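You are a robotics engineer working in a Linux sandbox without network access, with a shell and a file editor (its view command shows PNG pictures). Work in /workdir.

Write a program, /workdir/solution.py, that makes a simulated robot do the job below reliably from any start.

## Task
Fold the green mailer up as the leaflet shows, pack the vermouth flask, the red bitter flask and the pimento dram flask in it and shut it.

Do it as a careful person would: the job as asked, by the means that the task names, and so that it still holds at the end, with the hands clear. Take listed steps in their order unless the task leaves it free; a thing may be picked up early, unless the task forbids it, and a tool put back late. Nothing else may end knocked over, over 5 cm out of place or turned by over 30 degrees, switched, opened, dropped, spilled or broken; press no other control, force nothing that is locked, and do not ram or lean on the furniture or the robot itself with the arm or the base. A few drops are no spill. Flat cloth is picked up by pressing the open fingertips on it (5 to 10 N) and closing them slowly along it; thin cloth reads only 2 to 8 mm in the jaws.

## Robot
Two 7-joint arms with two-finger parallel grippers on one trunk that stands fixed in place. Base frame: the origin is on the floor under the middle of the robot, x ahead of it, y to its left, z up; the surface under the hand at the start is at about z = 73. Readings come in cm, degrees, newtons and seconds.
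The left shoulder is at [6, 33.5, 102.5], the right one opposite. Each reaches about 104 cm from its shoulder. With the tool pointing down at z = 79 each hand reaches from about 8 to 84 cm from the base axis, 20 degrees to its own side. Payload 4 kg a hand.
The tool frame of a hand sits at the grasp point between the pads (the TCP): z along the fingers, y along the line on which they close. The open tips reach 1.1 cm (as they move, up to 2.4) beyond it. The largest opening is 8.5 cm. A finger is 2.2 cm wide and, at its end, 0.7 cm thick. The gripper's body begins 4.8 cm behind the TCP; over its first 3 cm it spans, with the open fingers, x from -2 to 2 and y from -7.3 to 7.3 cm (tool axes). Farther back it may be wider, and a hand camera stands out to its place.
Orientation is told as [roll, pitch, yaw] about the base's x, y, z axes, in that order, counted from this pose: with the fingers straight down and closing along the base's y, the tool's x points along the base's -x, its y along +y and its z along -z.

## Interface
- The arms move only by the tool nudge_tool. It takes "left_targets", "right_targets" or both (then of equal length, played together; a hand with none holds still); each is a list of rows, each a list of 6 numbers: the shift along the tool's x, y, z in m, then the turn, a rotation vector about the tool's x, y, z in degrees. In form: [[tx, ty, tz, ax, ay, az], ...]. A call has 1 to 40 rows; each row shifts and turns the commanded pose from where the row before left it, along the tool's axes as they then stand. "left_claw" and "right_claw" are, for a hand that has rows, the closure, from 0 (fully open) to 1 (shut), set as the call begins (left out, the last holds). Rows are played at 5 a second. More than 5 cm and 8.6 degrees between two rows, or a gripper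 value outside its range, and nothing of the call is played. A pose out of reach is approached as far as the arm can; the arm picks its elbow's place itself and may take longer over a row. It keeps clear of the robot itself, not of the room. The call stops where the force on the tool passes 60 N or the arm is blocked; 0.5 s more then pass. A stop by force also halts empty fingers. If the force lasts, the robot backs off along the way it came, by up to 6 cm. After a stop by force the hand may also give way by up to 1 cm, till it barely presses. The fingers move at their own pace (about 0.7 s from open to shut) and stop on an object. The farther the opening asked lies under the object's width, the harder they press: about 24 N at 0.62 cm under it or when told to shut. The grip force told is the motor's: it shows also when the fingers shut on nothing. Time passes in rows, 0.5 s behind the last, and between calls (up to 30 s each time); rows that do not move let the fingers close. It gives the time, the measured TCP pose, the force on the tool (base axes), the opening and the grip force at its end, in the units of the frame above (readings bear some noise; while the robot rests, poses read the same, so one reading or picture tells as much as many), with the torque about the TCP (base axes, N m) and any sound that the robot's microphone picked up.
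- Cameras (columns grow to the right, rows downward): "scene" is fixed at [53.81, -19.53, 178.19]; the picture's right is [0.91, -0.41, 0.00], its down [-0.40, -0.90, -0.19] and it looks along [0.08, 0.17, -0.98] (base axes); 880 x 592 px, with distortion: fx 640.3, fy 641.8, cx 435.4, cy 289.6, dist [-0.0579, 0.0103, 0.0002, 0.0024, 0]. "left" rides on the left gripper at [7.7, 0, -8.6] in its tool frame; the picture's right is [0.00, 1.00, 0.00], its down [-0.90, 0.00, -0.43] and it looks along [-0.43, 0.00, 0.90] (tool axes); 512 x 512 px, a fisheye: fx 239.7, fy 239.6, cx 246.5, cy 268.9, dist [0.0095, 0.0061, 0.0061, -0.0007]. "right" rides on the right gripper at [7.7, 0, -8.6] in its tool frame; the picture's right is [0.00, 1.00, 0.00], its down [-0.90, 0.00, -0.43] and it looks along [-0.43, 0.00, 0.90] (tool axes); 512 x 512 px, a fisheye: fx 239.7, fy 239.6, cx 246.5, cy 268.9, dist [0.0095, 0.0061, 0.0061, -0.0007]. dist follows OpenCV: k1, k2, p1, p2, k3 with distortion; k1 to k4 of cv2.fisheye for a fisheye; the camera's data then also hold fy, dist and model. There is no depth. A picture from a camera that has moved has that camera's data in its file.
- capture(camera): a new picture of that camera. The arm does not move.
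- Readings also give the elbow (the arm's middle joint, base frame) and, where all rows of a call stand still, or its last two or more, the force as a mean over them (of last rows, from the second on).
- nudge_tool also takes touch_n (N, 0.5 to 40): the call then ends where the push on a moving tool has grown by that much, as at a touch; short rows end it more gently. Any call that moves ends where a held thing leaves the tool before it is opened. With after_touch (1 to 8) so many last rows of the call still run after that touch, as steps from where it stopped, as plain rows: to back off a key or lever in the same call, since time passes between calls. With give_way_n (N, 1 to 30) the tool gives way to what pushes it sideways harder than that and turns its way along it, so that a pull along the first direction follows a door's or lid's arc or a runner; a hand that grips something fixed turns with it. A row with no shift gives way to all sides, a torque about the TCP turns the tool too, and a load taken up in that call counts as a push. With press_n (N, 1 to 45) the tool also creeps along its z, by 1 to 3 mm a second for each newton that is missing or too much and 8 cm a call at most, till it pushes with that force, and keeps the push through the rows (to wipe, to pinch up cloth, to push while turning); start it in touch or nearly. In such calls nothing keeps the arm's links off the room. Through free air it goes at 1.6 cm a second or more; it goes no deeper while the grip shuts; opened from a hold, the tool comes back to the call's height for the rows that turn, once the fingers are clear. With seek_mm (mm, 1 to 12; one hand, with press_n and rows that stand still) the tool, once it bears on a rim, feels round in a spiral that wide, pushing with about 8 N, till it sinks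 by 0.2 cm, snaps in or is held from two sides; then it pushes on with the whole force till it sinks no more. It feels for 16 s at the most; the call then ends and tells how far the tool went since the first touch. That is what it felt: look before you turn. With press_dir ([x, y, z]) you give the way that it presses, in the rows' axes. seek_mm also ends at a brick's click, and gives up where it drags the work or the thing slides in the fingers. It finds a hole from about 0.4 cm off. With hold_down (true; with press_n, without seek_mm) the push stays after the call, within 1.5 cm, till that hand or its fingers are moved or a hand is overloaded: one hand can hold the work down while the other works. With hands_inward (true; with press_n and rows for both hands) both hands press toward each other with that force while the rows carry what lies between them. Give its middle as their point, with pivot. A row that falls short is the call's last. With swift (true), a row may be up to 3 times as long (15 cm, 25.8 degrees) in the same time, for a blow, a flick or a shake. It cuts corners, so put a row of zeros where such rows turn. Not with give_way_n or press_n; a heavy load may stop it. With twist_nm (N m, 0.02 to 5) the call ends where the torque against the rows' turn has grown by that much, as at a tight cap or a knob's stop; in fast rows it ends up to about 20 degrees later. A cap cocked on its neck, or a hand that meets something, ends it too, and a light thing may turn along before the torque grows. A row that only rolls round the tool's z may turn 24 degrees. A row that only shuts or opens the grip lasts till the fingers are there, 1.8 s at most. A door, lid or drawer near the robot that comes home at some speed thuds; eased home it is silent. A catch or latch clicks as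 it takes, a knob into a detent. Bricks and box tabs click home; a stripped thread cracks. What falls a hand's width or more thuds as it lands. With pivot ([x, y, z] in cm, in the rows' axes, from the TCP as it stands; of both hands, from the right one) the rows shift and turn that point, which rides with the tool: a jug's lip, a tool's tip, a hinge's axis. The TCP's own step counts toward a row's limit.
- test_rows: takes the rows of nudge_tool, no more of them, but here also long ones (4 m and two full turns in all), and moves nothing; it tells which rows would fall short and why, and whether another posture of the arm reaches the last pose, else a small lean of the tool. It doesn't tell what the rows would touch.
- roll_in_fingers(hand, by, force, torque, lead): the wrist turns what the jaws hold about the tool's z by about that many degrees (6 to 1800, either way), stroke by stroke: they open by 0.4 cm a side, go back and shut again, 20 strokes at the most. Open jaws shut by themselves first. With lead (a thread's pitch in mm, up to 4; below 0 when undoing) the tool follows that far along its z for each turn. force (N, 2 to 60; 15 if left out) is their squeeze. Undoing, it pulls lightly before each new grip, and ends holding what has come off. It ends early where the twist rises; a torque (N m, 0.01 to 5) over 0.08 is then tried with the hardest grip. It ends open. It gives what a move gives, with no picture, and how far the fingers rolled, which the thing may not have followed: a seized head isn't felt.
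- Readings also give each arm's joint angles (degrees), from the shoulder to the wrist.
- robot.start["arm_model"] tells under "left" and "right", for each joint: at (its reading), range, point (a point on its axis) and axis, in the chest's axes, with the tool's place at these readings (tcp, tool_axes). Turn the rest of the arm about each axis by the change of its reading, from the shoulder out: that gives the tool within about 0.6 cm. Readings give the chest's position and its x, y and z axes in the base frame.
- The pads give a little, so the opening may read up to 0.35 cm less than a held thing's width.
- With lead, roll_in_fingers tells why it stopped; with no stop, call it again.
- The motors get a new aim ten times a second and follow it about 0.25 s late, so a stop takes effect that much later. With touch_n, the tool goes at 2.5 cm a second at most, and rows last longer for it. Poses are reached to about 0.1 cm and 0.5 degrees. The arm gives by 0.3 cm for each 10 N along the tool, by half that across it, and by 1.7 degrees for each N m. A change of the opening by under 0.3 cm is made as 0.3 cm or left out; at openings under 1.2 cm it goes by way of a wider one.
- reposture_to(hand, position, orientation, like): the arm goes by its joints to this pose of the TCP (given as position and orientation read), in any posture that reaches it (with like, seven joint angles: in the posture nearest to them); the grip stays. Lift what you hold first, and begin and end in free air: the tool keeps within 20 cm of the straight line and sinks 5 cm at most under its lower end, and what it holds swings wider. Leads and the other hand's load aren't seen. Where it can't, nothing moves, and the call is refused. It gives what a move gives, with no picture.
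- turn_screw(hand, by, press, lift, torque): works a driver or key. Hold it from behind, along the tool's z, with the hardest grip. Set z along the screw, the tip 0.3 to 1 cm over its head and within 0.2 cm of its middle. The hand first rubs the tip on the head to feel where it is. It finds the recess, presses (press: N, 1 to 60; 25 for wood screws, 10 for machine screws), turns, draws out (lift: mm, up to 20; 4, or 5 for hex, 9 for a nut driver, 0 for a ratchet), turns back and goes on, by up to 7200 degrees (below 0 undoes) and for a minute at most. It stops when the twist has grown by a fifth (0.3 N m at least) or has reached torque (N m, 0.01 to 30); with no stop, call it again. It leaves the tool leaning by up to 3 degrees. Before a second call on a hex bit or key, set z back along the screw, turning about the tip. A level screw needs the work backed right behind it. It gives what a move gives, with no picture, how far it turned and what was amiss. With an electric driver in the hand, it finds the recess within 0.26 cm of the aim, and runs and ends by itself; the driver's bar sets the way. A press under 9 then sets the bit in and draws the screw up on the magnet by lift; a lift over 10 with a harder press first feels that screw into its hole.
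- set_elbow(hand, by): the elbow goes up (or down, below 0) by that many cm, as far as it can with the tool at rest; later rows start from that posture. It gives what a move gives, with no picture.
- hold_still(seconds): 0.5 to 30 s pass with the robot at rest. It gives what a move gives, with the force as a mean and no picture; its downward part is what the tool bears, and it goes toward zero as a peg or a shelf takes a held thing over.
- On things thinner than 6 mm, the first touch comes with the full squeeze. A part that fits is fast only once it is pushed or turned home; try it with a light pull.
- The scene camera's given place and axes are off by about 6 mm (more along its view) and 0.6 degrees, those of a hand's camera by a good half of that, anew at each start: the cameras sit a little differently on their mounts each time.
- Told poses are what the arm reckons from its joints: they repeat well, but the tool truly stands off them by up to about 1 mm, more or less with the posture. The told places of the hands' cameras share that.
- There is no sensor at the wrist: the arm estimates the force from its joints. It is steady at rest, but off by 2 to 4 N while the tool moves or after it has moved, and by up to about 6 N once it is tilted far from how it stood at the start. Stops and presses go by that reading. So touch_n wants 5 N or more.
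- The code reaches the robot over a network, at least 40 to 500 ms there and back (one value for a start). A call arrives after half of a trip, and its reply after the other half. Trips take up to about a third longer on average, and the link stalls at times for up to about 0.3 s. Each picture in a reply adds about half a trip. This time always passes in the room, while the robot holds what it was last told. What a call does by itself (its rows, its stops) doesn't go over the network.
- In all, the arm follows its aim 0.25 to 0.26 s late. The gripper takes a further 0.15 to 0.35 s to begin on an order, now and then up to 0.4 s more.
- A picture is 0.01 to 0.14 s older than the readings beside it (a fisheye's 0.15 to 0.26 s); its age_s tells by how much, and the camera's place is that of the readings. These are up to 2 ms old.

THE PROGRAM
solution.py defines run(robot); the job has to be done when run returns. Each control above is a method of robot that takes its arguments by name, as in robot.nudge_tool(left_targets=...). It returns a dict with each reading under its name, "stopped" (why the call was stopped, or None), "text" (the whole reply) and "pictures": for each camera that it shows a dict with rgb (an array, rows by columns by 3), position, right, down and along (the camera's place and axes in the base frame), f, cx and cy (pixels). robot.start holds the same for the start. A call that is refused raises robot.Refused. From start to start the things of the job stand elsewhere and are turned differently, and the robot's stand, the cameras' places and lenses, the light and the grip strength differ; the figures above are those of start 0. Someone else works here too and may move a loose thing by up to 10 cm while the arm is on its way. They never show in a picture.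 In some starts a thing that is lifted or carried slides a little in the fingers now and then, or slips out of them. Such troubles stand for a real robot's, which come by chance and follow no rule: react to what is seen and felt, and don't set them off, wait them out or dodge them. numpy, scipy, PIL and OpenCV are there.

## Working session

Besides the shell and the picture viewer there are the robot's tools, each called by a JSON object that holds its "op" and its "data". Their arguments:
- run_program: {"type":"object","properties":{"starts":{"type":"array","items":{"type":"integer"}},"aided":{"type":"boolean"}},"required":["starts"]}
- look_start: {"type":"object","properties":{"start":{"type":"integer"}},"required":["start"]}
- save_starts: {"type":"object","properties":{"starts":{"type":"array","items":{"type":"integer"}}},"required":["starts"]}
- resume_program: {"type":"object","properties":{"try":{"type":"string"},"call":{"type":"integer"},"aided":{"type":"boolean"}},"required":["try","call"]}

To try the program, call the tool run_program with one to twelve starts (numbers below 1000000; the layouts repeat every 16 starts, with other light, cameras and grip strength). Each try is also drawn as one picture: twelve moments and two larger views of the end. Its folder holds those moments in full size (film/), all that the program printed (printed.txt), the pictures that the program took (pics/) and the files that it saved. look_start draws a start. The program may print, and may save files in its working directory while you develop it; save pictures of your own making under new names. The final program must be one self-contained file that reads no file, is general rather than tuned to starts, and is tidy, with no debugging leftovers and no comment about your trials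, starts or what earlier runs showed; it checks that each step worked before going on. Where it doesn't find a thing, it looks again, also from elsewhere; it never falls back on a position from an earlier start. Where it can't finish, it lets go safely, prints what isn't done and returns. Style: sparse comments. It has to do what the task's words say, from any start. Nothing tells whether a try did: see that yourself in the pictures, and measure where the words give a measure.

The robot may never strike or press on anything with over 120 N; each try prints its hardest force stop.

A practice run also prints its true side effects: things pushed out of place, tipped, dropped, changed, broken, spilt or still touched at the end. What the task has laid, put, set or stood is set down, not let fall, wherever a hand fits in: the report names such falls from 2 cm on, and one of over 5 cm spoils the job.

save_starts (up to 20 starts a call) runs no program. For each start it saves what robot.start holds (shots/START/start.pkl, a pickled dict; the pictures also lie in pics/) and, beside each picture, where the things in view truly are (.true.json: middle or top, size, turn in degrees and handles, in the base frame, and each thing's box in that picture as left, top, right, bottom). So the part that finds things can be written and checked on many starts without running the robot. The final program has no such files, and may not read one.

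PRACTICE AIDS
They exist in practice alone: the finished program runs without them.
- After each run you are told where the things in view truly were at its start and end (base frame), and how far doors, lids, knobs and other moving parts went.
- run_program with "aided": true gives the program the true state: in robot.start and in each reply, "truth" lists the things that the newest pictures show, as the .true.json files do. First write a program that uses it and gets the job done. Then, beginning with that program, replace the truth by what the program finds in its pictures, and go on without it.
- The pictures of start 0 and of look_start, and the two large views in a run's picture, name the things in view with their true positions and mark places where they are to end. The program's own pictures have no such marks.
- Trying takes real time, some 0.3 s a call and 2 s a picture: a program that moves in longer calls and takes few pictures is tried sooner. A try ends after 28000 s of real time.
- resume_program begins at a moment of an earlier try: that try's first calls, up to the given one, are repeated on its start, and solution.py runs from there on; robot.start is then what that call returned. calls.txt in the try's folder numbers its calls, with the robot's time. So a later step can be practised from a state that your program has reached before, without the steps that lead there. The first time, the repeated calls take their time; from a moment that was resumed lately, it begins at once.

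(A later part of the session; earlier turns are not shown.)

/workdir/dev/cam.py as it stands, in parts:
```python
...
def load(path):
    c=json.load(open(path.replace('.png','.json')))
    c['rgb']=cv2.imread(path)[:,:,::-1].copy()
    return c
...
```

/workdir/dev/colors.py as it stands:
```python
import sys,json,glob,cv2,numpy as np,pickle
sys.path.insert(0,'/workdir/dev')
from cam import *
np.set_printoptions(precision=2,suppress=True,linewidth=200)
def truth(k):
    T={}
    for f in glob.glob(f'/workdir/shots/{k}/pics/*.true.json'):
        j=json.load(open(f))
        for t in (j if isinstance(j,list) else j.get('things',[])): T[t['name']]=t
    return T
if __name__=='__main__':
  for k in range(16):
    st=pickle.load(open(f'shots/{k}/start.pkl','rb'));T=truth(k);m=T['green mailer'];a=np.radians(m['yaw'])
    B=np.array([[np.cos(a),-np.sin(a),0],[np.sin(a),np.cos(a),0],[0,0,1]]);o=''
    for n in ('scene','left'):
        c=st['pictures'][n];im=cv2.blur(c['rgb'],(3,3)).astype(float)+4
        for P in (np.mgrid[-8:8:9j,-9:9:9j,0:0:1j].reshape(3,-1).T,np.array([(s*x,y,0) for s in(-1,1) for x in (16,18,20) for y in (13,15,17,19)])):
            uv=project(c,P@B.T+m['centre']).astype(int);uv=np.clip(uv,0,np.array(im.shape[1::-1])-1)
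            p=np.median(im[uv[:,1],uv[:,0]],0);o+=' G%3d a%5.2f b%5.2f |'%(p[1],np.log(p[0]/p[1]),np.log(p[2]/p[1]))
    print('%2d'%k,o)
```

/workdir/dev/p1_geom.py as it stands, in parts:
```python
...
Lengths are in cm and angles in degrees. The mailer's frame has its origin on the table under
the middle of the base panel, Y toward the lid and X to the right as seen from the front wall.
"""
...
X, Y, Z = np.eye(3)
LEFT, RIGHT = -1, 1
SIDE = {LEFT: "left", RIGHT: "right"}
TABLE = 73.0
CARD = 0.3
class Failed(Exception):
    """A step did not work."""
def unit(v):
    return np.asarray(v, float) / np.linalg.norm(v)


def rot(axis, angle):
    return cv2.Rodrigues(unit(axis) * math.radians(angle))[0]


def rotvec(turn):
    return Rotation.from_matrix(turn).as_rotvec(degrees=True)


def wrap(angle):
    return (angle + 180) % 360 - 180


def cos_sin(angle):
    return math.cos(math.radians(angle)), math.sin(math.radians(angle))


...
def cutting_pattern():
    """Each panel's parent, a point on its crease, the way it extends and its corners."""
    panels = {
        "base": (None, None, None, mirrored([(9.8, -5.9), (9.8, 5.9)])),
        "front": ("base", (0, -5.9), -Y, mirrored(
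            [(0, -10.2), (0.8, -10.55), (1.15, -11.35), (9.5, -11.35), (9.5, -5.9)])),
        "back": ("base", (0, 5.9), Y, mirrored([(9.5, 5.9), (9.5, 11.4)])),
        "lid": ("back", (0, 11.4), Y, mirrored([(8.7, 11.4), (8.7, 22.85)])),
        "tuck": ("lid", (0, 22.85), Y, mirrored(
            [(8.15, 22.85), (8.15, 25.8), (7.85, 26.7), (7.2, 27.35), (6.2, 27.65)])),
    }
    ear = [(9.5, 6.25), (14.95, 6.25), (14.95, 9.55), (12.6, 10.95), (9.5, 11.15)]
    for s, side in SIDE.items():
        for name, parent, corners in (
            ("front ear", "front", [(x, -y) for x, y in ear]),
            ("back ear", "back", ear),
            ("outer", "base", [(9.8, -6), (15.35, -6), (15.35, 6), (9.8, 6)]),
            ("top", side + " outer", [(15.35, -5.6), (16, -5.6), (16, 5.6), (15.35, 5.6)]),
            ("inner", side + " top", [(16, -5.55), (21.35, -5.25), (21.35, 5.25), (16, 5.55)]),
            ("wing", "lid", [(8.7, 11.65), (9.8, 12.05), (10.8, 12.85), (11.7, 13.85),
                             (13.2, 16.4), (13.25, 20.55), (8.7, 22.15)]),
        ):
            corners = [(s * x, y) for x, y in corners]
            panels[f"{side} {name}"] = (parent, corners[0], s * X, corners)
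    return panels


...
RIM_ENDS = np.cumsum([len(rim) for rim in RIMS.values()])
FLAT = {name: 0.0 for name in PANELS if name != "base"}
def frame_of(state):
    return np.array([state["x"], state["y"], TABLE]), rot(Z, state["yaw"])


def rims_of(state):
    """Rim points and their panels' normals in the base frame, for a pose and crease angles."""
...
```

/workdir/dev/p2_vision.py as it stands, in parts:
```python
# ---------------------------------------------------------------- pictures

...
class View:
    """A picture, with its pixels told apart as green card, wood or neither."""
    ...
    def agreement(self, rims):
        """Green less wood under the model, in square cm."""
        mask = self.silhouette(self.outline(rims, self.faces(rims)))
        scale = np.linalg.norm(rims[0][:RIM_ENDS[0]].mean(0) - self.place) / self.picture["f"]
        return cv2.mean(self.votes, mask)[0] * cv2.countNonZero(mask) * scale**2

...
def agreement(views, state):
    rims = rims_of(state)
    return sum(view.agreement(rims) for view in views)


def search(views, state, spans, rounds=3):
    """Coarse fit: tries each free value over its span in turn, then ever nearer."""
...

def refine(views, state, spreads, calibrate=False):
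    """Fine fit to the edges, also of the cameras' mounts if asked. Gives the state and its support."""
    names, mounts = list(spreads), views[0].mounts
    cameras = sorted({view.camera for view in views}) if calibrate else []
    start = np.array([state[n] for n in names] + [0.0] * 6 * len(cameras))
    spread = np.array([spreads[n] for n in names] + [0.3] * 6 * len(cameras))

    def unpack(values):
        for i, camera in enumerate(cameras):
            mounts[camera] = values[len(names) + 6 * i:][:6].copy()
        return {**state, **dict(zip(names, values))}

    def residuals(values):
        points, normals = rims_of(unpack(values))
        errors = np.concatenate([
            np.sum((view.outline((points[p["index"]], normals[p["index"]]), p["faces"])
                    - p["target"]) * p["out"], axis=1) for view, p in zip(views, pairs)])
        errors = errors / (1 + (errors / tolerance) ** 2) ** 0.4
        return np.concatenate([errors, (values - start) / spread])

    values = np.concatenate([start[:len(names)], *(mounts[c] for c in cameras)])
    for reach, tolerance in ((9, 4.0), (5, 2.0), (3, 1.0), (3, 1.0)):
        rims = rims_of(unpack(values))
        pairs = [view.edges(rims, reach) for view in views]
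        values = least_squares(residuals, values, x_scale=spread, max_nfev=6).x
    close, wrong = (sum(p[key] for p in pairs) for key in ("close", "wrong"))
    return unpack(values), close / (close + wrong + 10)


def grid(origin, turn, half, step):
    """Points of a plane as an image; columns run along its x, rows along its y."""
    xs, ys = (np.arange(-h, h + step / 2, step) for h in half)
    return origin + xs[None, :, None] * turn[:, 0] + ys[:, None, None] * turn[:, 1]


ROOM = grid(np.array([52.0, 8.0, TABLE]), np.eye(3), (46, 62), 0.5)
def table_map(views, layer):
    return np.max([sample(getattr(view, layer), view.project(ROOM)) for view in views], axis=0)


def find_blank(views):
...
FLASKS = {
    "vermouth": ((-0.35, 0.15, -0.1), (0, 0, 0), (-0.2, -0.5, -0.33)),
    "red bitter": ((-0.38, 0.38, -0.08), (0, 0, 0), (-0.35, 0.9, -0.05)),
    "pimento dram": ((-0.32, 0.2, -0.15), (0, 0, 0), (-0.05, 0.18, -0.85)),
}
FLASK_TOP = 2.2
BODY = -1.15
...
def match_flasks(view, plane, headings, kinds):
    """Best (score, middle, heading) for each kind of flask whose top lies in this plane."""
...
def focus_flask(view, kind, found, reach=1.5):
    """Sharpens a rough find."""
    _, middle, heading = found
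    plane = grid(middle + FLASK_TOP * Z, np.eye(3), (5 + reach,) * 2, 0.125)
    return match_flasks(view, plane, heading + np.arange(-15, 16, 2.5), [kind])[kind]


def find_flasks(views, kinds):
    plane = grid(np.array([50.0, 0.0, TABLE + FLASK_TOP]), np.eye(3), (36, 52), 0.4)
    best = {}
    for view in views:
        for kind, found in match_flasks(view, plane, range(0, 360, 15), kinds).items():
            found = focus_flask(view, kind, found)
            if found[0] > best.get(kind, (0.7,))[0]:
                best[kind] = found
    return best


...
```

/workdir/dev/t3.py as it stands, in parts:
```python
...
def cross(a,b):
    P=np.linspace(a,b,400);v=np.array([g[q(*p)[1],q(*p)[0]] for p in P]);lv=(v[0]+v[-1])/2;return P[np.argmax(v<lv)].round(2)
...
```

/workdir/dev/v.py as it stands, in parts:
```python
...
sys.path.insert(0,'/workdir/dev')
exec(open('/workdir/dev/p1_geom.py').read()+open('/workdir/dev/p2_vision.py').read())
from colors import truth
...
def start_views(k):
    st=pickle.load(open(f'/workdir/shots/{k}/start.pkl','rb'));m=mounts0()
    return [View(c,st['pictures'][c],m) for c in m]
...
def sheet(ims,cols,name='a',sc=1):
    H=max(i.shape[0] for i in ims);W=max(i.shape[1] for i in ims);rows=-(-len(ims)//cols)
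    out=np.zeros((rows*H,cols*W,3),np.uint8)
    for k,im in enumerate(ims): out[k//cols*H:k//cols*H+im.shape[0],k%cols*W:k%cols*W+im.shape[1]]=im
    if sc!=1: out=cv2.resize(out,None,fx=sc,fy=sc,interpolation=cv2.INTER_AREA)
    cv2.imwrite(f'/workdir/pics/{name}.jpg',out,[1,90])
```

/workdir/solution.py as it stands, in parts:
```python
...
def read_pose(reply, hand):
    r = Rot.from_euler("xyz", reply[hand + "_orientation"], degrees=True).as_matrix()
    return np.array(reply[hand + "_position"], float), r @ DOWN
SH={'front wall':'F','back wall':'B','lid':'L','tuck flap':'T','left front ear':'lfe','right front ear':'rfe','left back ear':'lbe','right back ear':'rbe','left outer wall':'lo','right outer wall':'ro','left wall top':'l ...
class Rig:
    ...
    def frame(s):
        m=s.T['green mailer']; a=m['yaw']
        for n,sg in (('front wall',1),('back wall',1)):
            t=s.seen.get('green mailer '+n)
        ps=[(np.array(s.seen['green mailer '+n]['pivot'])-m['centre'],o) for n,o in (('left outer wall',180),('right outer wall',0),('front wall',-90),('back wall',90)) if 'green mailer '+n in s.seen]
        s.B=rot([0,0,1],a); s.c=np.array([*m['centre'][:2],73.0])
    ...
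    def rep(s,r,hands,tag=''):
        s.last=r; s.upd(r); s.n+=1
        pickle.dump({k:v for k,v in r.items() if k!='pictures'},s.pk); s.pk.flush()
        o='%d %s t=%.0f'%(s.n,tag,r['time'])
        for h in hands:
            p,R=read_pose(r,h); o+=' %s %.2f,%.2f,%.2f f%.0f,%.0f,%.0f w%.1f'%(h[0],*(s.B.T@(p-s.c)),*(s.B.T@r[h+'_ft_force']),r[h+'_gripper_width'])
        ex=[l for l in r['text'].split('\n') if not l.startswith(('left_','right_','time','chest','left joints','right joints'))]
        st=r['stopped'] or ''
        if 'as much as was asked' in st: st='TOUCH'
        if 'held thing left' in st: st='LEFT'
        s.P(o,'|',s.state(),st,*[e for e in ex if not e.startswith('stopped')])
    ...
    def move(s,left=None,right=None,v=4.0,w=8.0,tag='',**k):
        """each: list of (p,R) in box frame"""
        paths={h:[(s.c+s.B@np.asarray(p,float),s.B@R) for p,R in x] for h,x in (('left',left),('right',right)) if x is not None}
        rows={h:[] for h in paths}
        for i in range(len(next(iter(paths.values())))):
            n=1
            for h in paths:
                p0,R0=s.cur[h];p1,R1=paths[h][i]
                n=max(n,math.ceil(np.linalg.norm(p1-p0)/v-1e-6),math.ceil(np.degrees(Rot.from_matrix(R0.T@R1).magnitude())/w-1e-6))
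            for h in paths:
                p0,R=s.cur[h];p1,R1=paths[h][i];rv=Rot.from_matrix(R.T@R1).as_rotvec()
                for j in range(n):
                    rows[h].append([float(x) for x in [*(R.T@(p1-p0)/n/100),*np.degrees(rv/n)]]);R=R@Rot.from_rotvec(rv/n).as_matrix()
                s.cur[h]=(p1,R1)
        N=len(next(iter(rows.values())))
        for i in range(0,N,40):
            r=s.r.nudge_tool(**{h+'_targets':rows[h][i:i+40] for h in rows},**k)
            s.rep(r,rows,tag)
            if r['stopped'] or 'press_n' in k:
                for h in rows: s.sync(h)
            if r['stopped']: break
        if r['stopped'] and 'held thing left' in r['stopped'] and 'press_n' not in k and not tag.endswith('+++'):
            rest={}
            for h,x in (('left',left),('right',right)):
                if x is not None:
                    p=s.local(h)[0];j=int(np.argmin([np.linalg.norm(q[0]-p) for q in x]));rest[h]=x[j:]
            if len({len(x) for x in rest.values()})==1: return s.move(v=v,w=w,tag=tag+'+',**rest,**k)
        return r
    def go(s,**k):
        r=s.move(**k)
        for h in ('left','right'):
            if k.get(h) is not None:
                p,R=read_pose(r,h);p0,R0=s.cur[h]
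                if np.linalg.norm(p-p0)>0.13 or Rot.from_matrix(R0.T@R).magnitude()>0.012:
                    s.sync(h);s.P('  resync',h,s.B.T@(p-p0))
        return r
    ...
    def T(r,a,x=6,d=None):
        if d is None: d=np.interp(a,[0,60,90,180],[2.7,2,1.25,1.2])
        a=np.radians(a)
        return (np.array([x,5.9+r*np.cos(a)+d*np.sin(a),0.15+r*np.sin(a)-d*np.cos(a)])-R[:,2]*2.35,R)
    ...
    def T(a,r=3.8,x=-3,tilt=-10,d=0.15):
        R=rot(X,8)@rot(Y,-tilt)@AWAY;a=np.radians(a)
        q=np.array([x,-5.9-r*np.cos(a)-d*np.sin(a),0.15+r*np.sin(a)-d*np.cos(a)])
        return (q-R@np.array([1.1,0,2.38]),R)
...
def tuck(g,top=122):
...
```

```bash
cd /workdir/dev && python3 - <<'E'
p='p2_vision.py';s=open(p).read()
a=s.index("def find_flasks(")
s=s[:a]+'''def find_flasks(views, kinds, plane=None):
    if plane is None:
        plane = grid(np.array([50.0, 0.0, TABLE + FLASK_TOP]), np.eye(3), (36, 52), 0.4)
    best = {}
    for view in views:
        for kind, found in match_flasks(view, plane, range(0, 360, 15), kinds).items():
            found = focus_flask(view, kind, found)
            if found[0] > best.get(kind, (0.78,))[0]:
                best[kind] = found
    return best


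def cells(points):
    """Column and row of points of the table in ROOM."""
    return np.rint((points[..., :2] - ROOM[0, 0, :2]) / 0.5).astype(np.int32)


def footprint(state):
    mask = np.zeros(ROOM.shape[:2], np.uint8)
    for ring in np.split(cells(rims_of(state)[0]), RIM_ENDS[:-1]):
        cv2.fillPoly(mask, [ring], 1)
    return mask


def open_table(views, state):
    """Where the table is bare or under the blank, without holes of a flask's size."""
    bare = cv2.morphologyEx((table_map(views, "wood") > 0.6).astype(np.uint8), cv2.MORPH_OPEN,
                            np.ones((5, 5), np.uint8))
    bare = cv2.morphologyEx(bare | footprint(state), cv2.MORPH_CLOSE, np.ones((17, 17), np.uint8))
    labels = cv2.connectedComponents(bare)[1]
    column, row = cells(frame_of(state)[0])
    return (labels == labels[row, column]).astype(np.uint8)


def clearance(mask):
    """Distance in cm from each cell to the nearest cell outside the mask."""
    return 0.5 * cv2.distanceTransform(mask.astype(np.uint8), cv2.DIST_L2, 5)


'''
open(p,'w').write(s)
E
cat > p3_arms.py <<'E'
# ---------------------------------------------------------------- the arms

JAWS = 8.5
SHOULDER = {s: np.array([6.0, -33.5 * s, 102.5]) for s in SIDE}

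# Upright hands in the mailer's frame, named by where the hand's camera sticks out.
CAM_FRONT = np.column_stack([-Y, -X, -Z])
CAM_BACK = rot(Z, 180) @ CAM_FRONT
CAM_IN = {s: rot(Z, -90 * s) @ CAM_FRONT for s in SIDE}


def lean(s, angle, turn):
    """The hand leaning out to its own side."""
    return rot(Y, s * angle) @ turn


def tip_depth(width):
    return math.sqrt(5.7**2 - (width / 2 - 0.6) ** 2) - 3.28


def tip(point, turn, width=0.0):
    """The pose that puts the middle between the fingertips at this point."""
    return np.asarray(point, float) - turn[:, 2] * tip_depth(width), turn


def shifted(pose, by):
    return pose[0] + by, pose[1]


def gap(a, b):
    return np.linalg.norm(a[0] - b[0]), np.linalg.norm(rotvec(a[1].T @ b[1]))


class Arms:
    """Moves the hands through poses given in the mailer's frame."""

    def __init__(self, robot):
        self.robot, self.reply = robot, robot.start
        self.origin, self.turn = np.zeros(3), np.eye(3)
        self.aim = {s: self.measured(s) for s in SIDE}
        self.clicks = 0

    def reading(self, s, name):
        return self.reply[f"{SIDE[s]}_{name}"]

    def measured(self, s):
        turn = Rotation.from_euler("xyz", self.reading(s, "orientation"), degrees=True).as_matrix()
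        return np.array(self.reading(s, "position"), float), turn @ np.diag([-1.0, 1.0, -1.0])

    def width(self, s):
        return self.reading(s, "gripper_width")

    def local(self, pose):
        return self.turn.T @ (pose[0] - self.origin), self.turn.T @ pose[1]

    def pose(self, s):
        return self.local(self.aim[s])

    def note(self, reply):
        self.reply = reply
        self.clicks += sum(line.count("click") for line in reply["text"].splitlines()
                           if line.startswith("heard"))
        return reply["stopped"] or ""

    def wait(self, seconds):
        self.note(self.robot.hold_still(seconds=seconds))

    def fill_in(self, s, path, step):
        poses, last = [], self.aim[s]
        for point, turn in path:
            goal = self.origin + self.turn @ point, self.turn @ turn
            distance, angle = gap(last, goal)
            count = max(1, math.ceil(max(distance / step, angle / 8) - 1e-6))
            spin = np.radians(rotvec(last[1].T @ goal[1]))
            poses += [(last[0] + t * (goal[0] - last[0]), last[1] @ cv2.Rodrigues(t * spin)[0])
                      for t in np.arange(1, count + 1) / count]
            last = goal
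        return poses

    def play(self, paths, widths, step=4.0, **options):
        """Plays a path for each hand together and gives why it was stopped, if it was."""
        poses = {s: self.fill_in(s, path, step) for s, path in paths.items()}
        count = max(len(p) for p in poses.values())
        poses = {s: p + p[-1:] * (count - len(p)) for s, p in poses.items()}
        options.update({SIDE[s] + "_claw": 1 - w / JAWS for s, w in widths.items() if w is not None})
        done = resumed = 0
        while done < count:
            part = {s: p[done:done + 40] for s, p in poses.items()}
            for s in part:
                options[SIDE[s] + "_targets"] = [
                    [*map(float, a[1].T @ (b[0] - a[0]) / 100), *map(float, rotvec(a[1].T @ b[1]))]
                    for a, b in zip([self.aim[s]] + part[s], part[s])]
                self.aim[s] = part[s][-1]
            stopped = self.note(self.robot.nudge_tool(**options))
            if stopped or "press_n" in options:
                self.aim.update({s: self.measured(s) for s in part})
            if not stopped:
                done += 40
            elif "held thing left" in stopped and "press_n" not in options and resumed < 4:
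                # Card that springs off a finger is told as a lost load: go on from here.
                resumed += 1
                misses = [[np.dot(gap(self.aim[s], pose), (1, 0.3)) for pose in part[s]] for s in part]
                done += int(np.argmin(np.sum(misses, axis=0)))
                if any(max(np.divide(gap(self.aim[s], poses[s][done]), (4.9, 8.5))) > 1 for s in part):
                    return stopped
            else:
                return stopped
        return ""

    def move(self, s, path, width=None, **options):
        stopped = self.play({s: path}, {s: width}, **options)
        if stopped and "held thing left" not in stopped:
            raise Failed(f"the {SIDE[s]} hand was {stopped}")

    def settle(self, s):
        """In free air the hand stands where it is aimed; a press may have shifted that aim."""
        distance, angle = gap(self.aim[s], self.measured(s))
        if distance > 0.15 or angle > 0.7:
            self.aim[s] = self.measured(s)
        if distance > 2.5:
            raise Failed(f"the {SIDE[s]} hand fell short")

    def travel(self, s, path, width=None):
        self.move(s, path, width)
        self.settle(s)

    def travel_both(self, path_of, width=None):
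        stopped = self.play({s: path_of(s) for s in SIDE}, {s: width for s in SIDE})
        if stopped:
            raise Failed(f"the hands were {stopped}")
        for s in SIDE:
            self.settle(s)

    def spin_to(self, s, pose):
        """A path between upright poses, round the way that the last joint allows."""
        start = self.pose(s)
        change = (pose[1] @ start[1].T)[:2, 0]
        change = math.degrees(math.atan2(change[1], change[0]))
        here, there = (self.origin + self.turn @ p[0] - SHOULDER[s] for p in (start, pose))
        swing = math.degrees(math.atan2(there[1], there[0]) - math.atan2(here[1], here[0]))
        joint = self.reading(s, "joint angles")[6] + s * (change - swing)
        change -= s * 360 * round(joint / 360)
        return [(start[0] + t * (pose[0] - start[0]), rot(Z, t * change) @ start[1])
                for t in (1 / 3, 2 / 3)] + [pose]

    def press(self, s, pose, force, rows=5, **options):
        self.move(s, [pose] * rows, press_n=force, press_dir=[*map(float, -pose[1][2])], **options)

    def let_up(self, s):
        """Ends a press."""
        self.move(s, [shifted(self.pose(s), Z)])
        self.aim[s] = self.measured(s)


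E
cat > p4_job.py <<'E'
# ---------------------------------------------------------------- the job

CAMERAS = ("scene", "left", "right")
REST = {s: tip((20 * s, -2, 21), rot(X, 15) @ lean(s, 45, CAM_FRONT)) for s in SIDE}
WORK_AREA = [(-30, -15), (30, -15), (30, 15), (22, 15), (22, 30), (-22, 30), (-22, 15), (-30, 15)]
GRIP_AT = -0.8
GRIP_HEIGHT = 0.75
PACK_Y = 0.7


def drag_path(start, goal):
    """The blank turns at whichever end is nearer to the robot, clear of what stands behind."""
    near = min(start["x"], goal["x"])
    turn = (start["yaw"] - goal["yaw"] + 115) % 360 - 115
    stops = np.array([(start["x"], start["y"], goal["yaw"] + turn),
                      (near, (start["y"] + goal["y"]) / 2, goal["yaw"] + turn),
                      (near, goal["y"], goal["yaw"]), (goal["x"], goal["y"], goal["yaw"])])
    path = [stops[0]]
    for a, b in zip(stops, stops[1:]):
        path += list(np.linspace(a, b, 1 + math.ceil(np.max(np.abs(b - a) / (2, 2, 5))))[1:])
    return [{**start, "x": x, "y": y, "yaw": yaw} for x, y, yaw in path]


def jaws_at_wall(s, tilt, width, height, outer=9.95):
    """Jaws across a side wall, told by the outer fingertip."""
    cos, sin = cos_sin(tilt)
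    return tip((s * (outer - cos * width / 2), 0, height + sin * width / 2),
               lean(s, tilt, CAM_FRONT), width)


def jaws_rolling(s, bend, tilt, along, width=5.2):
    """The inner fingertip on the inner wall, bent over so far; the other stays outside."""
    cos, sin = cos_sin(bend)
    off = 0.3 + 0.7 * max(cos_sin(bend + tilt)[0], 0)
    x, z = 9.55 - along * sin + off * cos, 5.8 + along * cos + off * sin
    cos, sin = cos_sin(tilt)
    return jaws_at_wall(s, tilt, width, z - width * sin, max(x + width * cos, 9.95))


class Job:
    def __init__(self, robot):
        self.robot, self.arms = robot, Arms(robot)
        self.mounts = {camera: np.zeros(6) for camera in CAMERAS}
        self.box = self.site = self.table = None
        self.flasks = {}

    # ------------------------------------------------------------ looking

    def view(self, camera):
        return View(camera, self.robot.capture(camera=camera)["pictures"][camera], self.mounts)

    def views(self):
        return [self.view(camera) for camera in CAMERAS]

    def adopt(self, state):
        self.box = state
        self.arms.origin, self.arms.turn = frame_of(state)

    def look(self, *guesses):
        """Updates the mailer's pose and creases and gives how far it has moved."""
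        views, before = self.views(), self.box
        names = {name for guess in guesses for name in guess}
        spreads = {"x": 1, "y": 1, "yaw": 3, **{name: 6 for name in names},
                   **{name: 4 for name in ("front", "back", "lid") if before["back"] > 40}}
        start = before
        for _ in range(2):
            states = [search(views, {**start, **guess}, dict.fromkeys(sorted(names), 25))
                      for guess in (*guesses, {})]
            state, support = refine(views, max(states, key=lambda s: agreement(views, s)), spreads)
            if support > 0.8:
                break
            start = relocate(views, state)
        self.support = support
        if support < 0.55:
            raise Failed("the mailer is not seen as expected")
        self.adopt(state)
        return math.hypot(state["x"] - before["x"], state["y"] - before["y"])

    def survey(self):
        """Finds the blank, the flasks and the room on the table."""
        self.arms.origin, self.arms.turn = frame_of({"x": 45, "y": 5, "yaw": -90})
        views = [View(c, self.robot.start["pictures"][c], self.mounts) for c in CAMERAS]
        for spread, ahead in ((28, 0), (18, 10), (34, -6), (None, None)):
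            state, support = find_blank(views)
            self.flasks = find_flasks(views, FLASKS)
            if support > 0.8 and (len(self.flasks) == len(FLASKS) or spread is None):
                break
            if spread is None:
                raise Failed("the flat mailer is not found")
            self.arms.travel_both(lambda s: [tip((s * spread, ahead, 30), CAM_FRONT)] * 2)
            views = self.views()
        self.adopt(state)
        self.table = open_table(views, state)
        self.choose_site()

    def choose_site(self):
        """A place square to the robot, in reach of both hands, with bare table round it."""
        needed = np.array([(x, y, 0) for x in range(-24, 25, 2) for y in np.arange(-14.5, 29.6)
                           if abs(y) < 6 or abs(x) < 9 or (x > 0 and y > 0)]) @ rot(Z, -90).T

        def cost(place):
            x, y = place
            column, row = cells(needed + (x, y, 0)).T
            blocked = np.sum(self.table[row, column] == 0)
            return (blocked + 0.5 * abs(x - 43) + 0.4 * abs(y - 15) + max(38 - x, 0)
                    + 3 * max(math.hypot(x - 6, y + 37.5) - 68, 0))

        x, y = min(((x, y) for x in np.arange(34, 58, 0.5) for y in range(6, 21)), key=cost)
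        self.site = {"x": x, "y": y, "yaw": -90}

    def calibrate(self):
        """Fits each camera's mount to the flat blank, seen with the hands turned three ways."""
        views = [self.view("scene")]
        for path_of in (lambda s: [tip((17 * s, 4, 21), lean(s, 25, CAM_IN[s]))] * 2,
                        lambda s: [tip((16 * s, -2, 22), CAM_BACK)] * 2,
                        lambda s: [tip((18 * s, -2, 22), CAM_IN[s]), REST[s], REST[s]]):
            self.arms.travel_both(path_of, 0)
            views += [self.view(side) for side in SIDE.values()]
        state, self.support = refine(views, self.box, {"x": 1, "y": 1, "yaw": 3}, calibrate=True)
        if self.support < 0.9:
            raise Failed("the views of the blank disagree")
        self.adopt(state)

    # ------------------------------------------------------------ between steps

    def rest(self, s, *via):
        self.arms.travel(s, [*via, REST[s], REST[s]])

    def withdraw(self):
        """Takes both hands clear from wherever they are."""
        for s in (RIGHT, LEFT):
            self.arms.aim[s] = self.arms.measured(s)
            point, turn = pose = self.arms.pose(s)
            if gap(pose, REST[s])[0] < 1:
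                continue
            if 0.2 < self.arms.width(s) < 4.5:
                self.arms.play({s: [pose] * 3}, {s: self.arms.width(s) + 1.5})
            self.arms.play({s: [shifted(pose, Z - 6 * turn[:, 2])]}, {})
            self.arms.aim[s] = self.arms.measured(s)
            point = self.arms.pose(s)[0]
            high = np.array([point[0], point[1], max(point[2], 25)])
            self.arms.travel(s, [(high, turn)])
            if turn[2, 2] < -0.93:
                self.arms.travel(s, self.arms.spin_to(s, (np.array([20 * s, -4, 25]), CAM_FRONT)))
            self.rest(s)

    def attempt(self, what, act, guesses, done, tries=3):
        """Does a step and looks at the result, again if need be."""
        for attempt in range(tries):
            try:
                self.keep_in_place()
                act(attempt)
            except Failed as trouble:
                print(f"{what}: {trouble}")
                self.withdraw()
            self.look(*guesses)
            if done():
                return
        raise Failed(f"could not {what}")

    def pin(self, s, x, y, turn, above=8):
        """Holds the card to the table with the shut fingers."""
        low = CARD + 1.1 * abs(turn[2, 0]) + 0.7 * abs(turn[2, 1])
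        self.arms.move(s, [tip((x, y, low + z), turn) for z in (above, 0.4)], 0)
        self.arms.press(s, tip((x, y, low + 0.1), turn), 35, hold_down=True)
        self.check_still()

    def check_still(self):
        if self.look() > 1.2:
            raise Failed("the mailer has been moved")

    def unpin(self, s, way):
        self.arms.let_up(s)
        self.rest(s, shifted(self.arms.pose(s), way))

    def pin_base(self, s):
        turn = lean(s, 35, CAM_IN[s])
        self.arms.travel(s, [tip((14 * s, -3, 16), turn), tip((4 * s, -2, 13), turn)], 0)
        self.pin(s, 2 * s, -1, turn, above=6)

    def unpin_base(self, s):
        self.unpin(s, np.array([6 * s, -2, 12]))

    # ------------------------------------------------------------ making room

    def is_off_site(self, distance, angle):
        return (math.hypot(self.box["x"] - self.site["x"], self.box["y"] - self.site["y"]) > distance
                or abs(wrap(self.box["yaw"] - self.site["yaw"])) > angle)

    def keep_in_place(self, distance=3.0, angle=9.0):
        if self.is_off_site(distance, angle):
            self.clear_way()
            for _ in range(4):
                self.drag()
                if not self.is_off_site(1.2, 3):
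                    break

    def drag(self):
        """Slides the mailer to the site under the open fingers."""
        arms, path = self.arms, drag_path(self.box, self.site)
        turn = CAM_IN[LEFT] if path[0]["yaw"] < -115 and self.box["back"] < 40 else CAM_FRONT
        spot = tip((0, -0.8, CARD), turn, JAWS)
        arms.travel(LEFT, [tip((-12, -3, 24), CAM_FRONT)], JAWS)
        arms.travel(LEFT, arms.spin_to(LEFT, shifted(spot, 14 * Z)))
        self.check_still()
        arms.move(LEFT, [shifted(spot, 0.5 * Z)])
        arms.press(LEFT, spot, 22)
        point = arms.pose(LEFT)[0]
        frames = [frame_of(state) for state in path]
        arms.move(LEFT, [arms.local((o + t @ point, t @ turn)) for o, t in frames], press_n=22)
        self.adopt({**path[-1], "yaw": self.site["yaw"]})
        arms.let_up(LEFT)
        arms.travel(LEFT, [shifted(arms.pose(LEFT), 16 * Z)])
        arms.travel_both(lambda s: [REST[s]] * 2)
        self.look()

    def keep_out(self):
        """Distance of each cell of the table from where the mailer and the hands will pass."""
        mask = np.max([footprint(state) for state in drag_path(self.box, self.site)], axis=0)
        origin, turn = frame_of(self.site)
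        cv2.fillPoly(mask, [cells(origin + np.array([(x, y, 0) for x, y in WORK_AREA]) @ turn.T)], 1)
        return clearance(mask == 0)

    def clear_way(self):
        room = self.keep_out()
        for kind in sorted(self.flasks, key=lambda k: -self.flasks[k][1][1]):
            _, middle, heading = self.flasks[kind]
            column, row = cells(middle + np.outer((-2.3, 2.3), rot(Z, heading)[:, 0])).T
            if room[row, column].min() < 2.8:
                self.carry(kind, self.park)

    # ------------------------------------------------------------ flasks

    def grip_pose(self, middle, heading, height=0.0):
        """The right hand on a flask whose cap points away from the hand's camera."""
        point = middle + GRIP_AT * rot(Z, heading)[:, 0]
        point[2] = TABLE + GRIP_HEIGHT + height
        return self.arms.local(tip(point, rot(Z, heading - 90) @ CAM_FRONT, 4))

    def seek(self, kind):
        """Looks for a flask with all cameras, from several places."""
        for place in (None, (34, 4, 28), (22, 14, 28), (34, -6, 28), (10, -6, 30)):
            if place:
                self.arms.travel(RIGHT, self.arms.spin_to(RIGHT, tip(place, CAM_FRONT)), JAWS)
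            found = find_flasks(self.views(), [kind])
            if found:
                self.flasks.update(found)
                return
            self.raise_right(28)
        raise Failed(f"the {kind} flask is not found")

    def raise_right(self, height):
        point, turn = self.arms.pose(RIGHT)
        if point[2] < height or turn[2, 2] > -0.93:
            point[2] = max(point[2], height)
            self.arms.travel(RIGHT, [(point, turn if turn[2, 2] < -0.93 else CAM_FRONT)])

    def take(self, kind):
        arms = self.arms
        self.raise_right(12)
        for _ in range(5):
            if kind not in self.flasks:
                self.seek(kind)
            _, middle, heading = self.flasks.pop(kind)
            above = self.grip_pose(middle, heading, 7)
            arms.travel(RIGHT, arms.spin_to(RIGHT, shifted(above, 3 * Z)) + [above] * 2, 6.6)
            plane = grid(middle + FLASK_TOP * Z, np.eye(3), (16, 16), 0.4)
            self.flasks.update(find_flasks([self.view("right")], [kind], plane))
            if kind in self.flasks:
                distance, angle = gap(above, self.grip_pose(*self.flasks[kind][1:], 7))
                if distance < 1.5 and angle < 15:
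                    break
        else:
            raise Failed(f"the {kind} flask is not where it was seen")
        grip = self.grip_pose(*self.flasks[kind][1:])
        arms.move(RIGHT, [shifted(grip, 2.2 * Z)])
        arms.move(RIGHT, [grip], step=1, touch_n=12)
        arms.move(RIGHT, [grip] * 4, 0)
        self.check_held()

    def check_held(self):
        if not 3.4 < self.arms.width(RIGHT) < 4.3:
            raise Failed("the flask is not in the jaws")

    def haul(self, path):
        stopped = self.arms.play({RIGHT: path}, {})
        self.check_held()
        if stopped:
            raise Failed(f"the right hand was {stopped}")
        self.arms.settle(RIGHT)

    def set_down(self, pose, width):
        """Lowers the flask till it bears and lets go."""
        arms = self.arms
        self.haul([shifted(pose, 0.9 * Z)])
        arms.play({RIGHT: [shifted(pose, -0.9 * Z)]}, {}, step=0.3, touch_n=6)
        pose = arms.pose(RIGHT)
        arms.move(RIGHT, [pose] * 2, width)
        arms.travel(RIGHT, [shifted(pose, 10 * Z)])

    def park(self, kind):
        middle = self.flasks[kind][1]
        others = np.ones(ROOM.shape[:2], np.uint8)
        for other, (_, at, heading) in self.flasks.items():
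            if other != kind:
                ends = cells(at + np.outer((-2.3, 2.3), rot(Z, heading)[:, 0]))
                cv2.line(others, tuple(ends[0]), tuple(ends[1]), 0)
        room = np.minimum.reduce([self.keep_out() - 4, clearance(others) - 8, clearance(self.table) - 4.5])
        room = cv2.erode(room, np.ones((1, 11), np.uint8))
        reach = np.linalg.norm(ROOM[..., :2] - SHOULDER[RIGHT][:2], axis=2)
        room = np.minimum.reduce([room, reach - 29, 65 - reach, 10 - ROOM[..., 1]])
        cost = np.linalg.norm(ROOM - middle, axis=2) - 30 * np.minimum(room, 0) - 3 * np.minimum(room, 1.5)
        spot = ROOM[np.unravel_index(cost.argmin(), cost.shape)]
        goal = self.grip_pose(spot, 0)
        self.haul([shifted(self.arms.pose(RIGHT), 3.2 * Z)])
        self.haul(self.arms.spin_to(RIGHT, shifted(goal, 3.2 * Z)))
        self.set_down(goal, 6)
        self.flasks[kind] = (1, spot, 0)

    def carry(self, kind, put):
        for _ in range(4):
            try:
                self.take(kind)
                return put(kind)
            except Failed as trouble:
                print(f"{kind} flask: {trouble}")
                self.flasks.pop(kind, None)
                self.withdraw()
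        raise Failed(f"could not move the {kind} flask")

    def stow(self, kind, x):
        arms = self.arms
        goal = tip((x, PACK_Y + GRIP_AT, GRIP_HEIGHT + CARD), CAM_FRONT, 4)
        self.haul([shifted(arms.pose(RIGHT), 3.2 * Z)])
        self.haul(arms.spin_to(RIGHT, shifted(goal, (18 - x) * X - 3 * Y + 3.2 * Z)))
        self.haul([shifted(goal, (16 - x) * X - 3 * Y + 7 * Z), shifted(goal, 7 * Z), shifted(goal, 7 * Z)])
        self.look()
        point, turn = arms.measured(RIGHT)
        heading = self.box["yaw"] + 90
        middle = point - GRIP_AT * rot(Z, heading)[:, 0] - (tip_depth(4) + GRIP_HEIGHT) * Z
        score, seen, _ = focus_flask(self.view("right"), kind, (0, middle, heading), 2)
        slide = (seen - middle) @ arms.turn[:, 1]
        print("in hand", round(score, 2), np.round(arms.turn.T @ (seen - middle), 2))
        self.set_down(shifted(goal, -slide * Y), 4.7)
        del self.flasks[kind]

    def spread(self):
        """Pushes two flasks apart to make room for the third."""
        between = tip((0, PACK_Y + BODY, CARD + 0.5), CAM_FRONT)
        self.arms.travel(RIGHT, [shifted(between, 6 * Z), shifted(between, 2.6 * Z)], 0)
        self.arms.move(RIGHT, [between], step=1, touch_n=12)
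        self.arms.move(RIGHT, [between] * 4, 5.0)
        self.arms.travel(RIGHT, [shifted(between, 10 * Z)])

    def packed(self):
        """Where flasks are seen in the box, in its frame."""
        self.arms.travel(RIGHT, [tip((0, -1, 11), CAM_FRONT)] * 2, JAWS)
        plane = grid(self.arms.origin + (FLASK_TOP + CARD) * Z, np.eye(3), (13, 13), 0.4)
        found = find_flasks([self.view("right")], FLASKS, plane)
        self.arms.travel(RIGHT, [tip((18, -3, 12), CAM_FRONT)])
        return {kind: (*self.arms.local((middle, np.eye(3)))[0][:2], wrap(heading - self.box["yaw"] - 90))
                for kind, (_, middle, heading) in found.items()}

    def pack(self):
        for kind, x in zip(FLASKS, (-3.8, 3.8, 0)):
            if x == 0:
                self.spread()
            print(self.packed())
            self.carry(kind, lambda kind: self.stow(kind, x))
        print(self.packed())
        self.rest(RIGHT)

    # ------------------------------------------------------------ folding

    def lift_edge(self, s, turn, crease, out, length, first, top, bite, width=5.0, push=None):
        """Lifts a flat flap: one fingertip rubs its edge up a little, the other slips under it."""
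        along, span = np.cross(Z, out), width + 0.7

        def pose(edge, rubber, under, tilt=0):
            """The edge's height, and each fingertip's height and depth past the edge."""
            reach, slope = math.sqrt(length**2 - edge**2), math.tan(math.radians(tilt))
            a, b = (crease + out * (reach - depth - (edge - z) * slope) + Z * z + along * side * span / 2
                    for side, (z, depth) in ((-1, rubber), (1, under)))
            y, z = unit(b - a), rot(along, tilt) @ -Z
            z = unit(z - y * (z @ y))
            y *= np.sign(y @ turn[:, 1])
            x = np.cross(y, z)
            return tip((a + b) / 2 + 1.1 * x * np.sign(x @ out), np.column_stack([x, y, z]), width)

        low = -0.05
        self.arms.travel(s, [pose(0, (z, -0.5), (z, -0.9)) for z in (6, 2)], width)
        self.arms.move(s, [pose(0, (z, depth), (z, depth - 0.4))
                           for z, depth in ((0.4, -0.5), (low, -0.3), (low, 0))])
        path = [pose(0, (low, bite), (low, -0.4))] * (3 if push else 2)
        path += [pose(z, (z, bite), (low, -0.4)) for z in (first / 2, first, first)]
        path += [pose(first, (first, a), (low, b)) for a, b in ((bite, 0), (bite, bite), (-0.3, bite))]
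        for angle in np.linspace(math.degrees(math.asin(first / length)), top, 11)[1:]:
            edge = length * cos_sin(angle)[1]
            z = edge - np.interp(angle, (25, 45), (first, max(first, 1.3)))
            depth = bite * np.interp(angle, (15, 35), (1, 0.2))
            path.append(pose(edge, (z, np.interp(angle, (15, 30), (-0.3, depth))), (z, depth),
                             np.interp(z, (0.1, 1.2), (0, 15))))
        if push:
            self.arms.move(s, path, press_n=push, press_dir=[*map(float, turn.T @ -out)])
            path = [self.arms.pose(s)]
        else:
            self.arms.move(s, path)
            path = [pose(z, (z - 1.3, 0), (z - 1.3, 0), 15)
                    for z in length * np.sin(np.radians(np.linspace(top, 17, 4)[1:]))]
        self.arms.travel(s, path + [shifted(path[-1], 3 * out)])

    def to_front(self):
        self.arms.travel(RIGHT, [tip((20, -8, 19), CAM_IN[RIGHT]), tip((12, -14, 12), CAM_BACK)])

    def from_front(self):
        self.rest(RIGHT, shifted(self.arms.pose(RIGHT), 12 * Z), tip((18, -9, 19), CAM_IN[RIGHT]))

    def break_back_crease(self, attempt):
        """Lifting the base against the held back wall leaves the lid standing off the table."""
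        self.pin(LEFT, 4, 8.6, lean(LEFT, 35, CAM_IN[LEFT]))
        self.to_front()
        self.lift_edge(RIGHT, CAM_BACK, np.array([5, 5.9, 0]), -Y, 17.3, 1.6, 52,
                       (0.5, 0.8, 0.3)[attempt])
        self.arms.let_up(LEFT)
        self.from_front()
        self.rest(LEFT, shifted(self.arms.pose(LEFT), 14 * Z))

    def fold_back_wall(self, attempt):
        turn = lean(RIGHT, 55, CAM_IN[RIGHT])

        def behind(angle, radius=18.0, x=6.0):
            cos, sin = cos_sin(angle)
            off = np.interp(angle, (0, 60, 90, 180), (2.7, 2, 1.25, 1.2))
            return tip((x, 5.9 + radius * cos + off * sin, 0.15 + radius * sin - off * cos), turn)

        self.pin(LEFT, -8.3, -4.3, lean(LEFT, 58, CAM_IN[LEFT]), above=14)
        start = max(self.box["back"] - 4, 11)
        entry = behind(start, 19, 11)
        self.arms.travel(RIGHT, [shifted(entry, 10 * Z + 10 * X), shifted(entry, 2 * X + 0.5 * Z), entry], 0)
        self.arms.move(RIGHT, [behind(a, np.interp(a, (13, 40), (19, 18)), np.interp(a, (13, 40), (7, 6)))
                               for a in np.arange(start, 143, 8)] + [behind(143)])
        self.arms.wait(8)
        self.arms.move(RIGHT, [behind(a) for a in np.linspace(140, 55, 12)])
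        self.rest(RIGHT, shifted(self.arms.pose(RIGHT), 16 * X + 2 * Y + 3 * Z))
        self.unpin(LEFT, np.array([-8, 0, 4]))

    def fold_front_wall(self, attempt):
        turn = rot(X, 8) @ lean(RIGHT, 10, CAM_BACK)

        def pushing(angle):
            cos, sin = cos_sin(angle)
            radius = 5.4 if angle <= 90 else 3.8
            z = np.interp(angle, (15, 56, 90, 91, 130), (-1, -1.2, -1.6, 0, 0.15))
            corner = np.array([-3, -5.9 - radius * cos - 0.15 * sin, z + 0.15 + radius * sin - 0.15 * cos])
            return tip(corner - 1.1 * turn[:, 0], turn)

        holder = lean(LEFT, 55, CAM_FRONT)
        self.arms.travel(LEFT, [tip((-20, 0, 12), holder), tip((-13, 2.5, 7), holder)], 0)
        self.pin(LEFT, -8, 2.5, holder, above=3)
        self.to_front()
        if self.box["front"] < 10:
            self.lift_edge(RIGHT, CAM_BACK, np.array([-4.7, -5.9, 0]), -Y, 5.5, 0.55, 50, 0,
                           push=(12, 14, 10)[attempt])
            self.look({"front": 14})
        if self.box["front"] > 8:
            self.arms.travel(RIGHT, [shifted(pushing(15), -1.5 * Y)], 0)
            self.arms.move(RIGHT, [pushing(a) for a in (*np.linspace(15, 90, 8), 100, 112, 124, 135, 138)])
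            self.arms.wait(8)
            self.arms.move(RIGHT, [pushing(a) for a in np.linspace(135, 55, 8)])
        self.from_front()
        self.unpin(LEFT, np.array([-12, -2, 8]))

    def sweep(self, s, turn, crease, toward, radius, angles):
        """Shut fingers behind a flap with an upright crease, folding it toward +Y or -Y."""
        path = []
        for angle in angles:
            cos, sin = cos_sin(angle)
            reach = np.interp(angle, (80, 95), (radius, radius - 0.35))
            path.append(tip(crease + reach * np.array([s * cos, toward * sin, 0])
                            + 0.15 * np.array([s * sin, -toward * cos, 0])
                            - toward * 1.1 * np.clip(4 * cos, -1, 1) * Y, turn))
        return path

    def fold_ears(self, s, attempt):
        turn = lean(s, 55, CAM_FRONT)
        self.pin_base(-s)
        self.arms.travel(s, [tip((22 * s, -6, 10), turn)], 0)
        for wall, toward in (("front", 1), ("back", -1)):
            out = 5.9 + 2.2 / math.tan(math.radians(self.box[wall] - 1))
            crease = np.array([9.9 * s, -toward * out, 2.2])
            entry = self.sweep(s, turn, crease, toward, 4, [-25])[0]
            self.arms.travel(s, [shifted(entry, 4 * s * X + Z), entry])
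            self.arms.move(s, self.sweep(s, turn, crease, toward, 4, np.linspace(-15, 160, 14)))
            self.arms.wait(6)
            self.arms.move(s, self.sweep(s, turn, crease, toward, 4, np.linspace(150, 70, 5))
                           + [tip((17.5 * s, 0, 3), turn)])
        self.rest(s)
        self.unpin_base(-s)

    def raise_side(self, s, start, top):
        turn = lean(s, 55, CAM_FRONT)

        def under(angle):
            cos, sin = cos_sin(angle)
            return tip((s * (10.35 + 10.3 * cos), 0, 10.3 * sin - 0.4), turn)

        entry = under(start)
        self.arms.travel(s, [shifted(entry, 5 * s * X + 3 * Z), shifted(entry, 3 * s * X - Z)], 0)
        self.arms.move(s, [shifted(entry, -Z)] + [under(a) for a in np.linspace(start, top, 9)])
        return under

    def lift_side(self, s, attempt):
        """Gives the side flap a set, so that a finger can get behind it."""
        self.pin_base(-s)
        if self.box[SIDE[s] + " outer"] < 15:
            self.arms.travel(s, [tip((23 * s, 0, 14), CAM_IN[s])], 5.6)
            self.lift_edge(s, CAM_IN[s], 9.8 * s * X, s * X, 11.9, 1.2, 65, (0.5, 0.8, 0.3)[attempt], 5.6)
        under = self.raise_side(s, 18, 92)
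        self.arms.wait(2)
        self.rest(s, under(60), under(35), shifted(under(35), 4 * s * X))
        self.unpin_base(-s)

    def pin_ears(self, s):
        """Pressing the ears of one end down pulls the front and back walls upright."""
        turn = CAM_IN[s]
        self.arms.travel(s, [tip((13 * s, -2, 13), turn, JAWS), tip((9.6 * s, 0, 8), turn, JAWS)], JAWS)
        self.arms.move(s, [tip((9.6 * s, 0, 5.7), turn, JAWS)])
        for width, x, z in ((7, 9.4, 5.5), (5.5, 9.1, 5.2), (4, 8.8, 4.7)):
            self.arms.move(s, [tip((x * s, 0, z), turn, width)] * 2, width)
        self.arms.press(s, self.arms.pose(s), 25, hold_down=True)
        if self.look({"front": 91, "back": 91}) > 1.2 or min(self.box["front"], self.box["back"]) < 84:
            raise Failed("the walls are not held upright")

    def roll_side(self, s, attempt):
        """Rolls the side wall over the ears and snaps its tabs into the base."""
        arms, first = self.arms, self.box[SIDE[-s] + " inner"] < 45
        if first:
            self.pin_ears(-s)
        else:
            self.pin_base(-s)
        self.raise_side(s, max(self.box[SIDE[s] + " outer"] - 12, 18), 80)
        behind = jaws_rolling(s, 0, 55, 4.6)
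        arms.move(s, [shifted(behind, 2.2 * s * X)] * 3 + [behind], 5.2)
        arms.move(s, [jaws_rolling(s, *stage) for stage in
                      ((15, 48, 4.8), (30, 41, 4.8), (45, 35, 4.8), (70, 33, 4.2), (90, 27, 4.2))])
        if first:
            arms.move(-s, [shifted(arms.pose(-s), 0.6 * Z)])
            arms.move(-s, [shifted(arms.local(arms.measured(-s)), 1.1 * Z)])
        arms.move(s, [jaws_rolling(s, 92, 27, 2.3, 3.1)], 3.1)
        arms.move(s, [jaws_rolling(s, 115, 18, 2.5, 3.1), jaws_at_wall(s, 5, 3.1, 4)])
        arms.move(s, [jaws_at_wall(s, 0, 3.1, z) for z in (2.6, 0.9, 0.9)] + [jaws_at_wall(s, 0, 2, 1.1)])
        clicks = arms.clicks
        for _ in range(3):
            arms.move(s, [jaws_at_wall(s, 0, w, z)
                          for w, z in ((1.6, 1.3), (1.2, 1.5), *[(0.95, 1.8)] * 3)], 0)
            for z in (0.6, 0, -0.5):
                if arms.clicks > clicks or arms.play({s: [jaws_at_wall(s, 0, 0.95, z)] * 2}, {}):
                    break
            arms.move(s, [jaws_at_wall(s, 0, 1.4, 1.2)] * 3, 1.7)
            if arms.clicks > clicks:
                break
        arms.move(s, [jaws_at_wall(s, 0, 0.95, 1.2)] * 2, 2.6)
        arms.travel(s, [shifted(arms.pose(s), 8 * Z)])
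        arms.travel(s, [tip((9.45 * s, 0, z), CAM_FRONT) for z in (9, 8, 7.5, 6.4)], 0)
        arms.press(s, tip((9.45 * s, 0, 6), CAM_FRONT), 35)
        arms.wait(3)
        arms.let_up(s)
        self.rest(s, shifted(arms.pose(s), 4 * Z))
        self.unpin(-s, np.array([-6 * s, -2, 12]))

    # ------------------------------------------------------------ shutting

    def pin_wall(self, s):
        turn = lean(s, 42, CAM_FRONT)
        self.arms.travel(s, [tip((16 * s, -5, 13), turn)]
                         + [tip((9 * s, -2.5, z), turn) for z in (8.5, 6.8)], 0)
        self.arms.press(s, tip((9 * s, -2.5, 6.4), turn), 22, hold_down=True)
        self.check_still()

    def unpin_wall(self, s):
        self.unpin(s, np.array([10 * s, -2, 6]))

    def fold_wing(self, s, attempt):
        turn, crease = lean(s, 70, CAM_FRONT), np.array([8.95 * s, 5.9, 10.3])
        self.pin_wall(-s)
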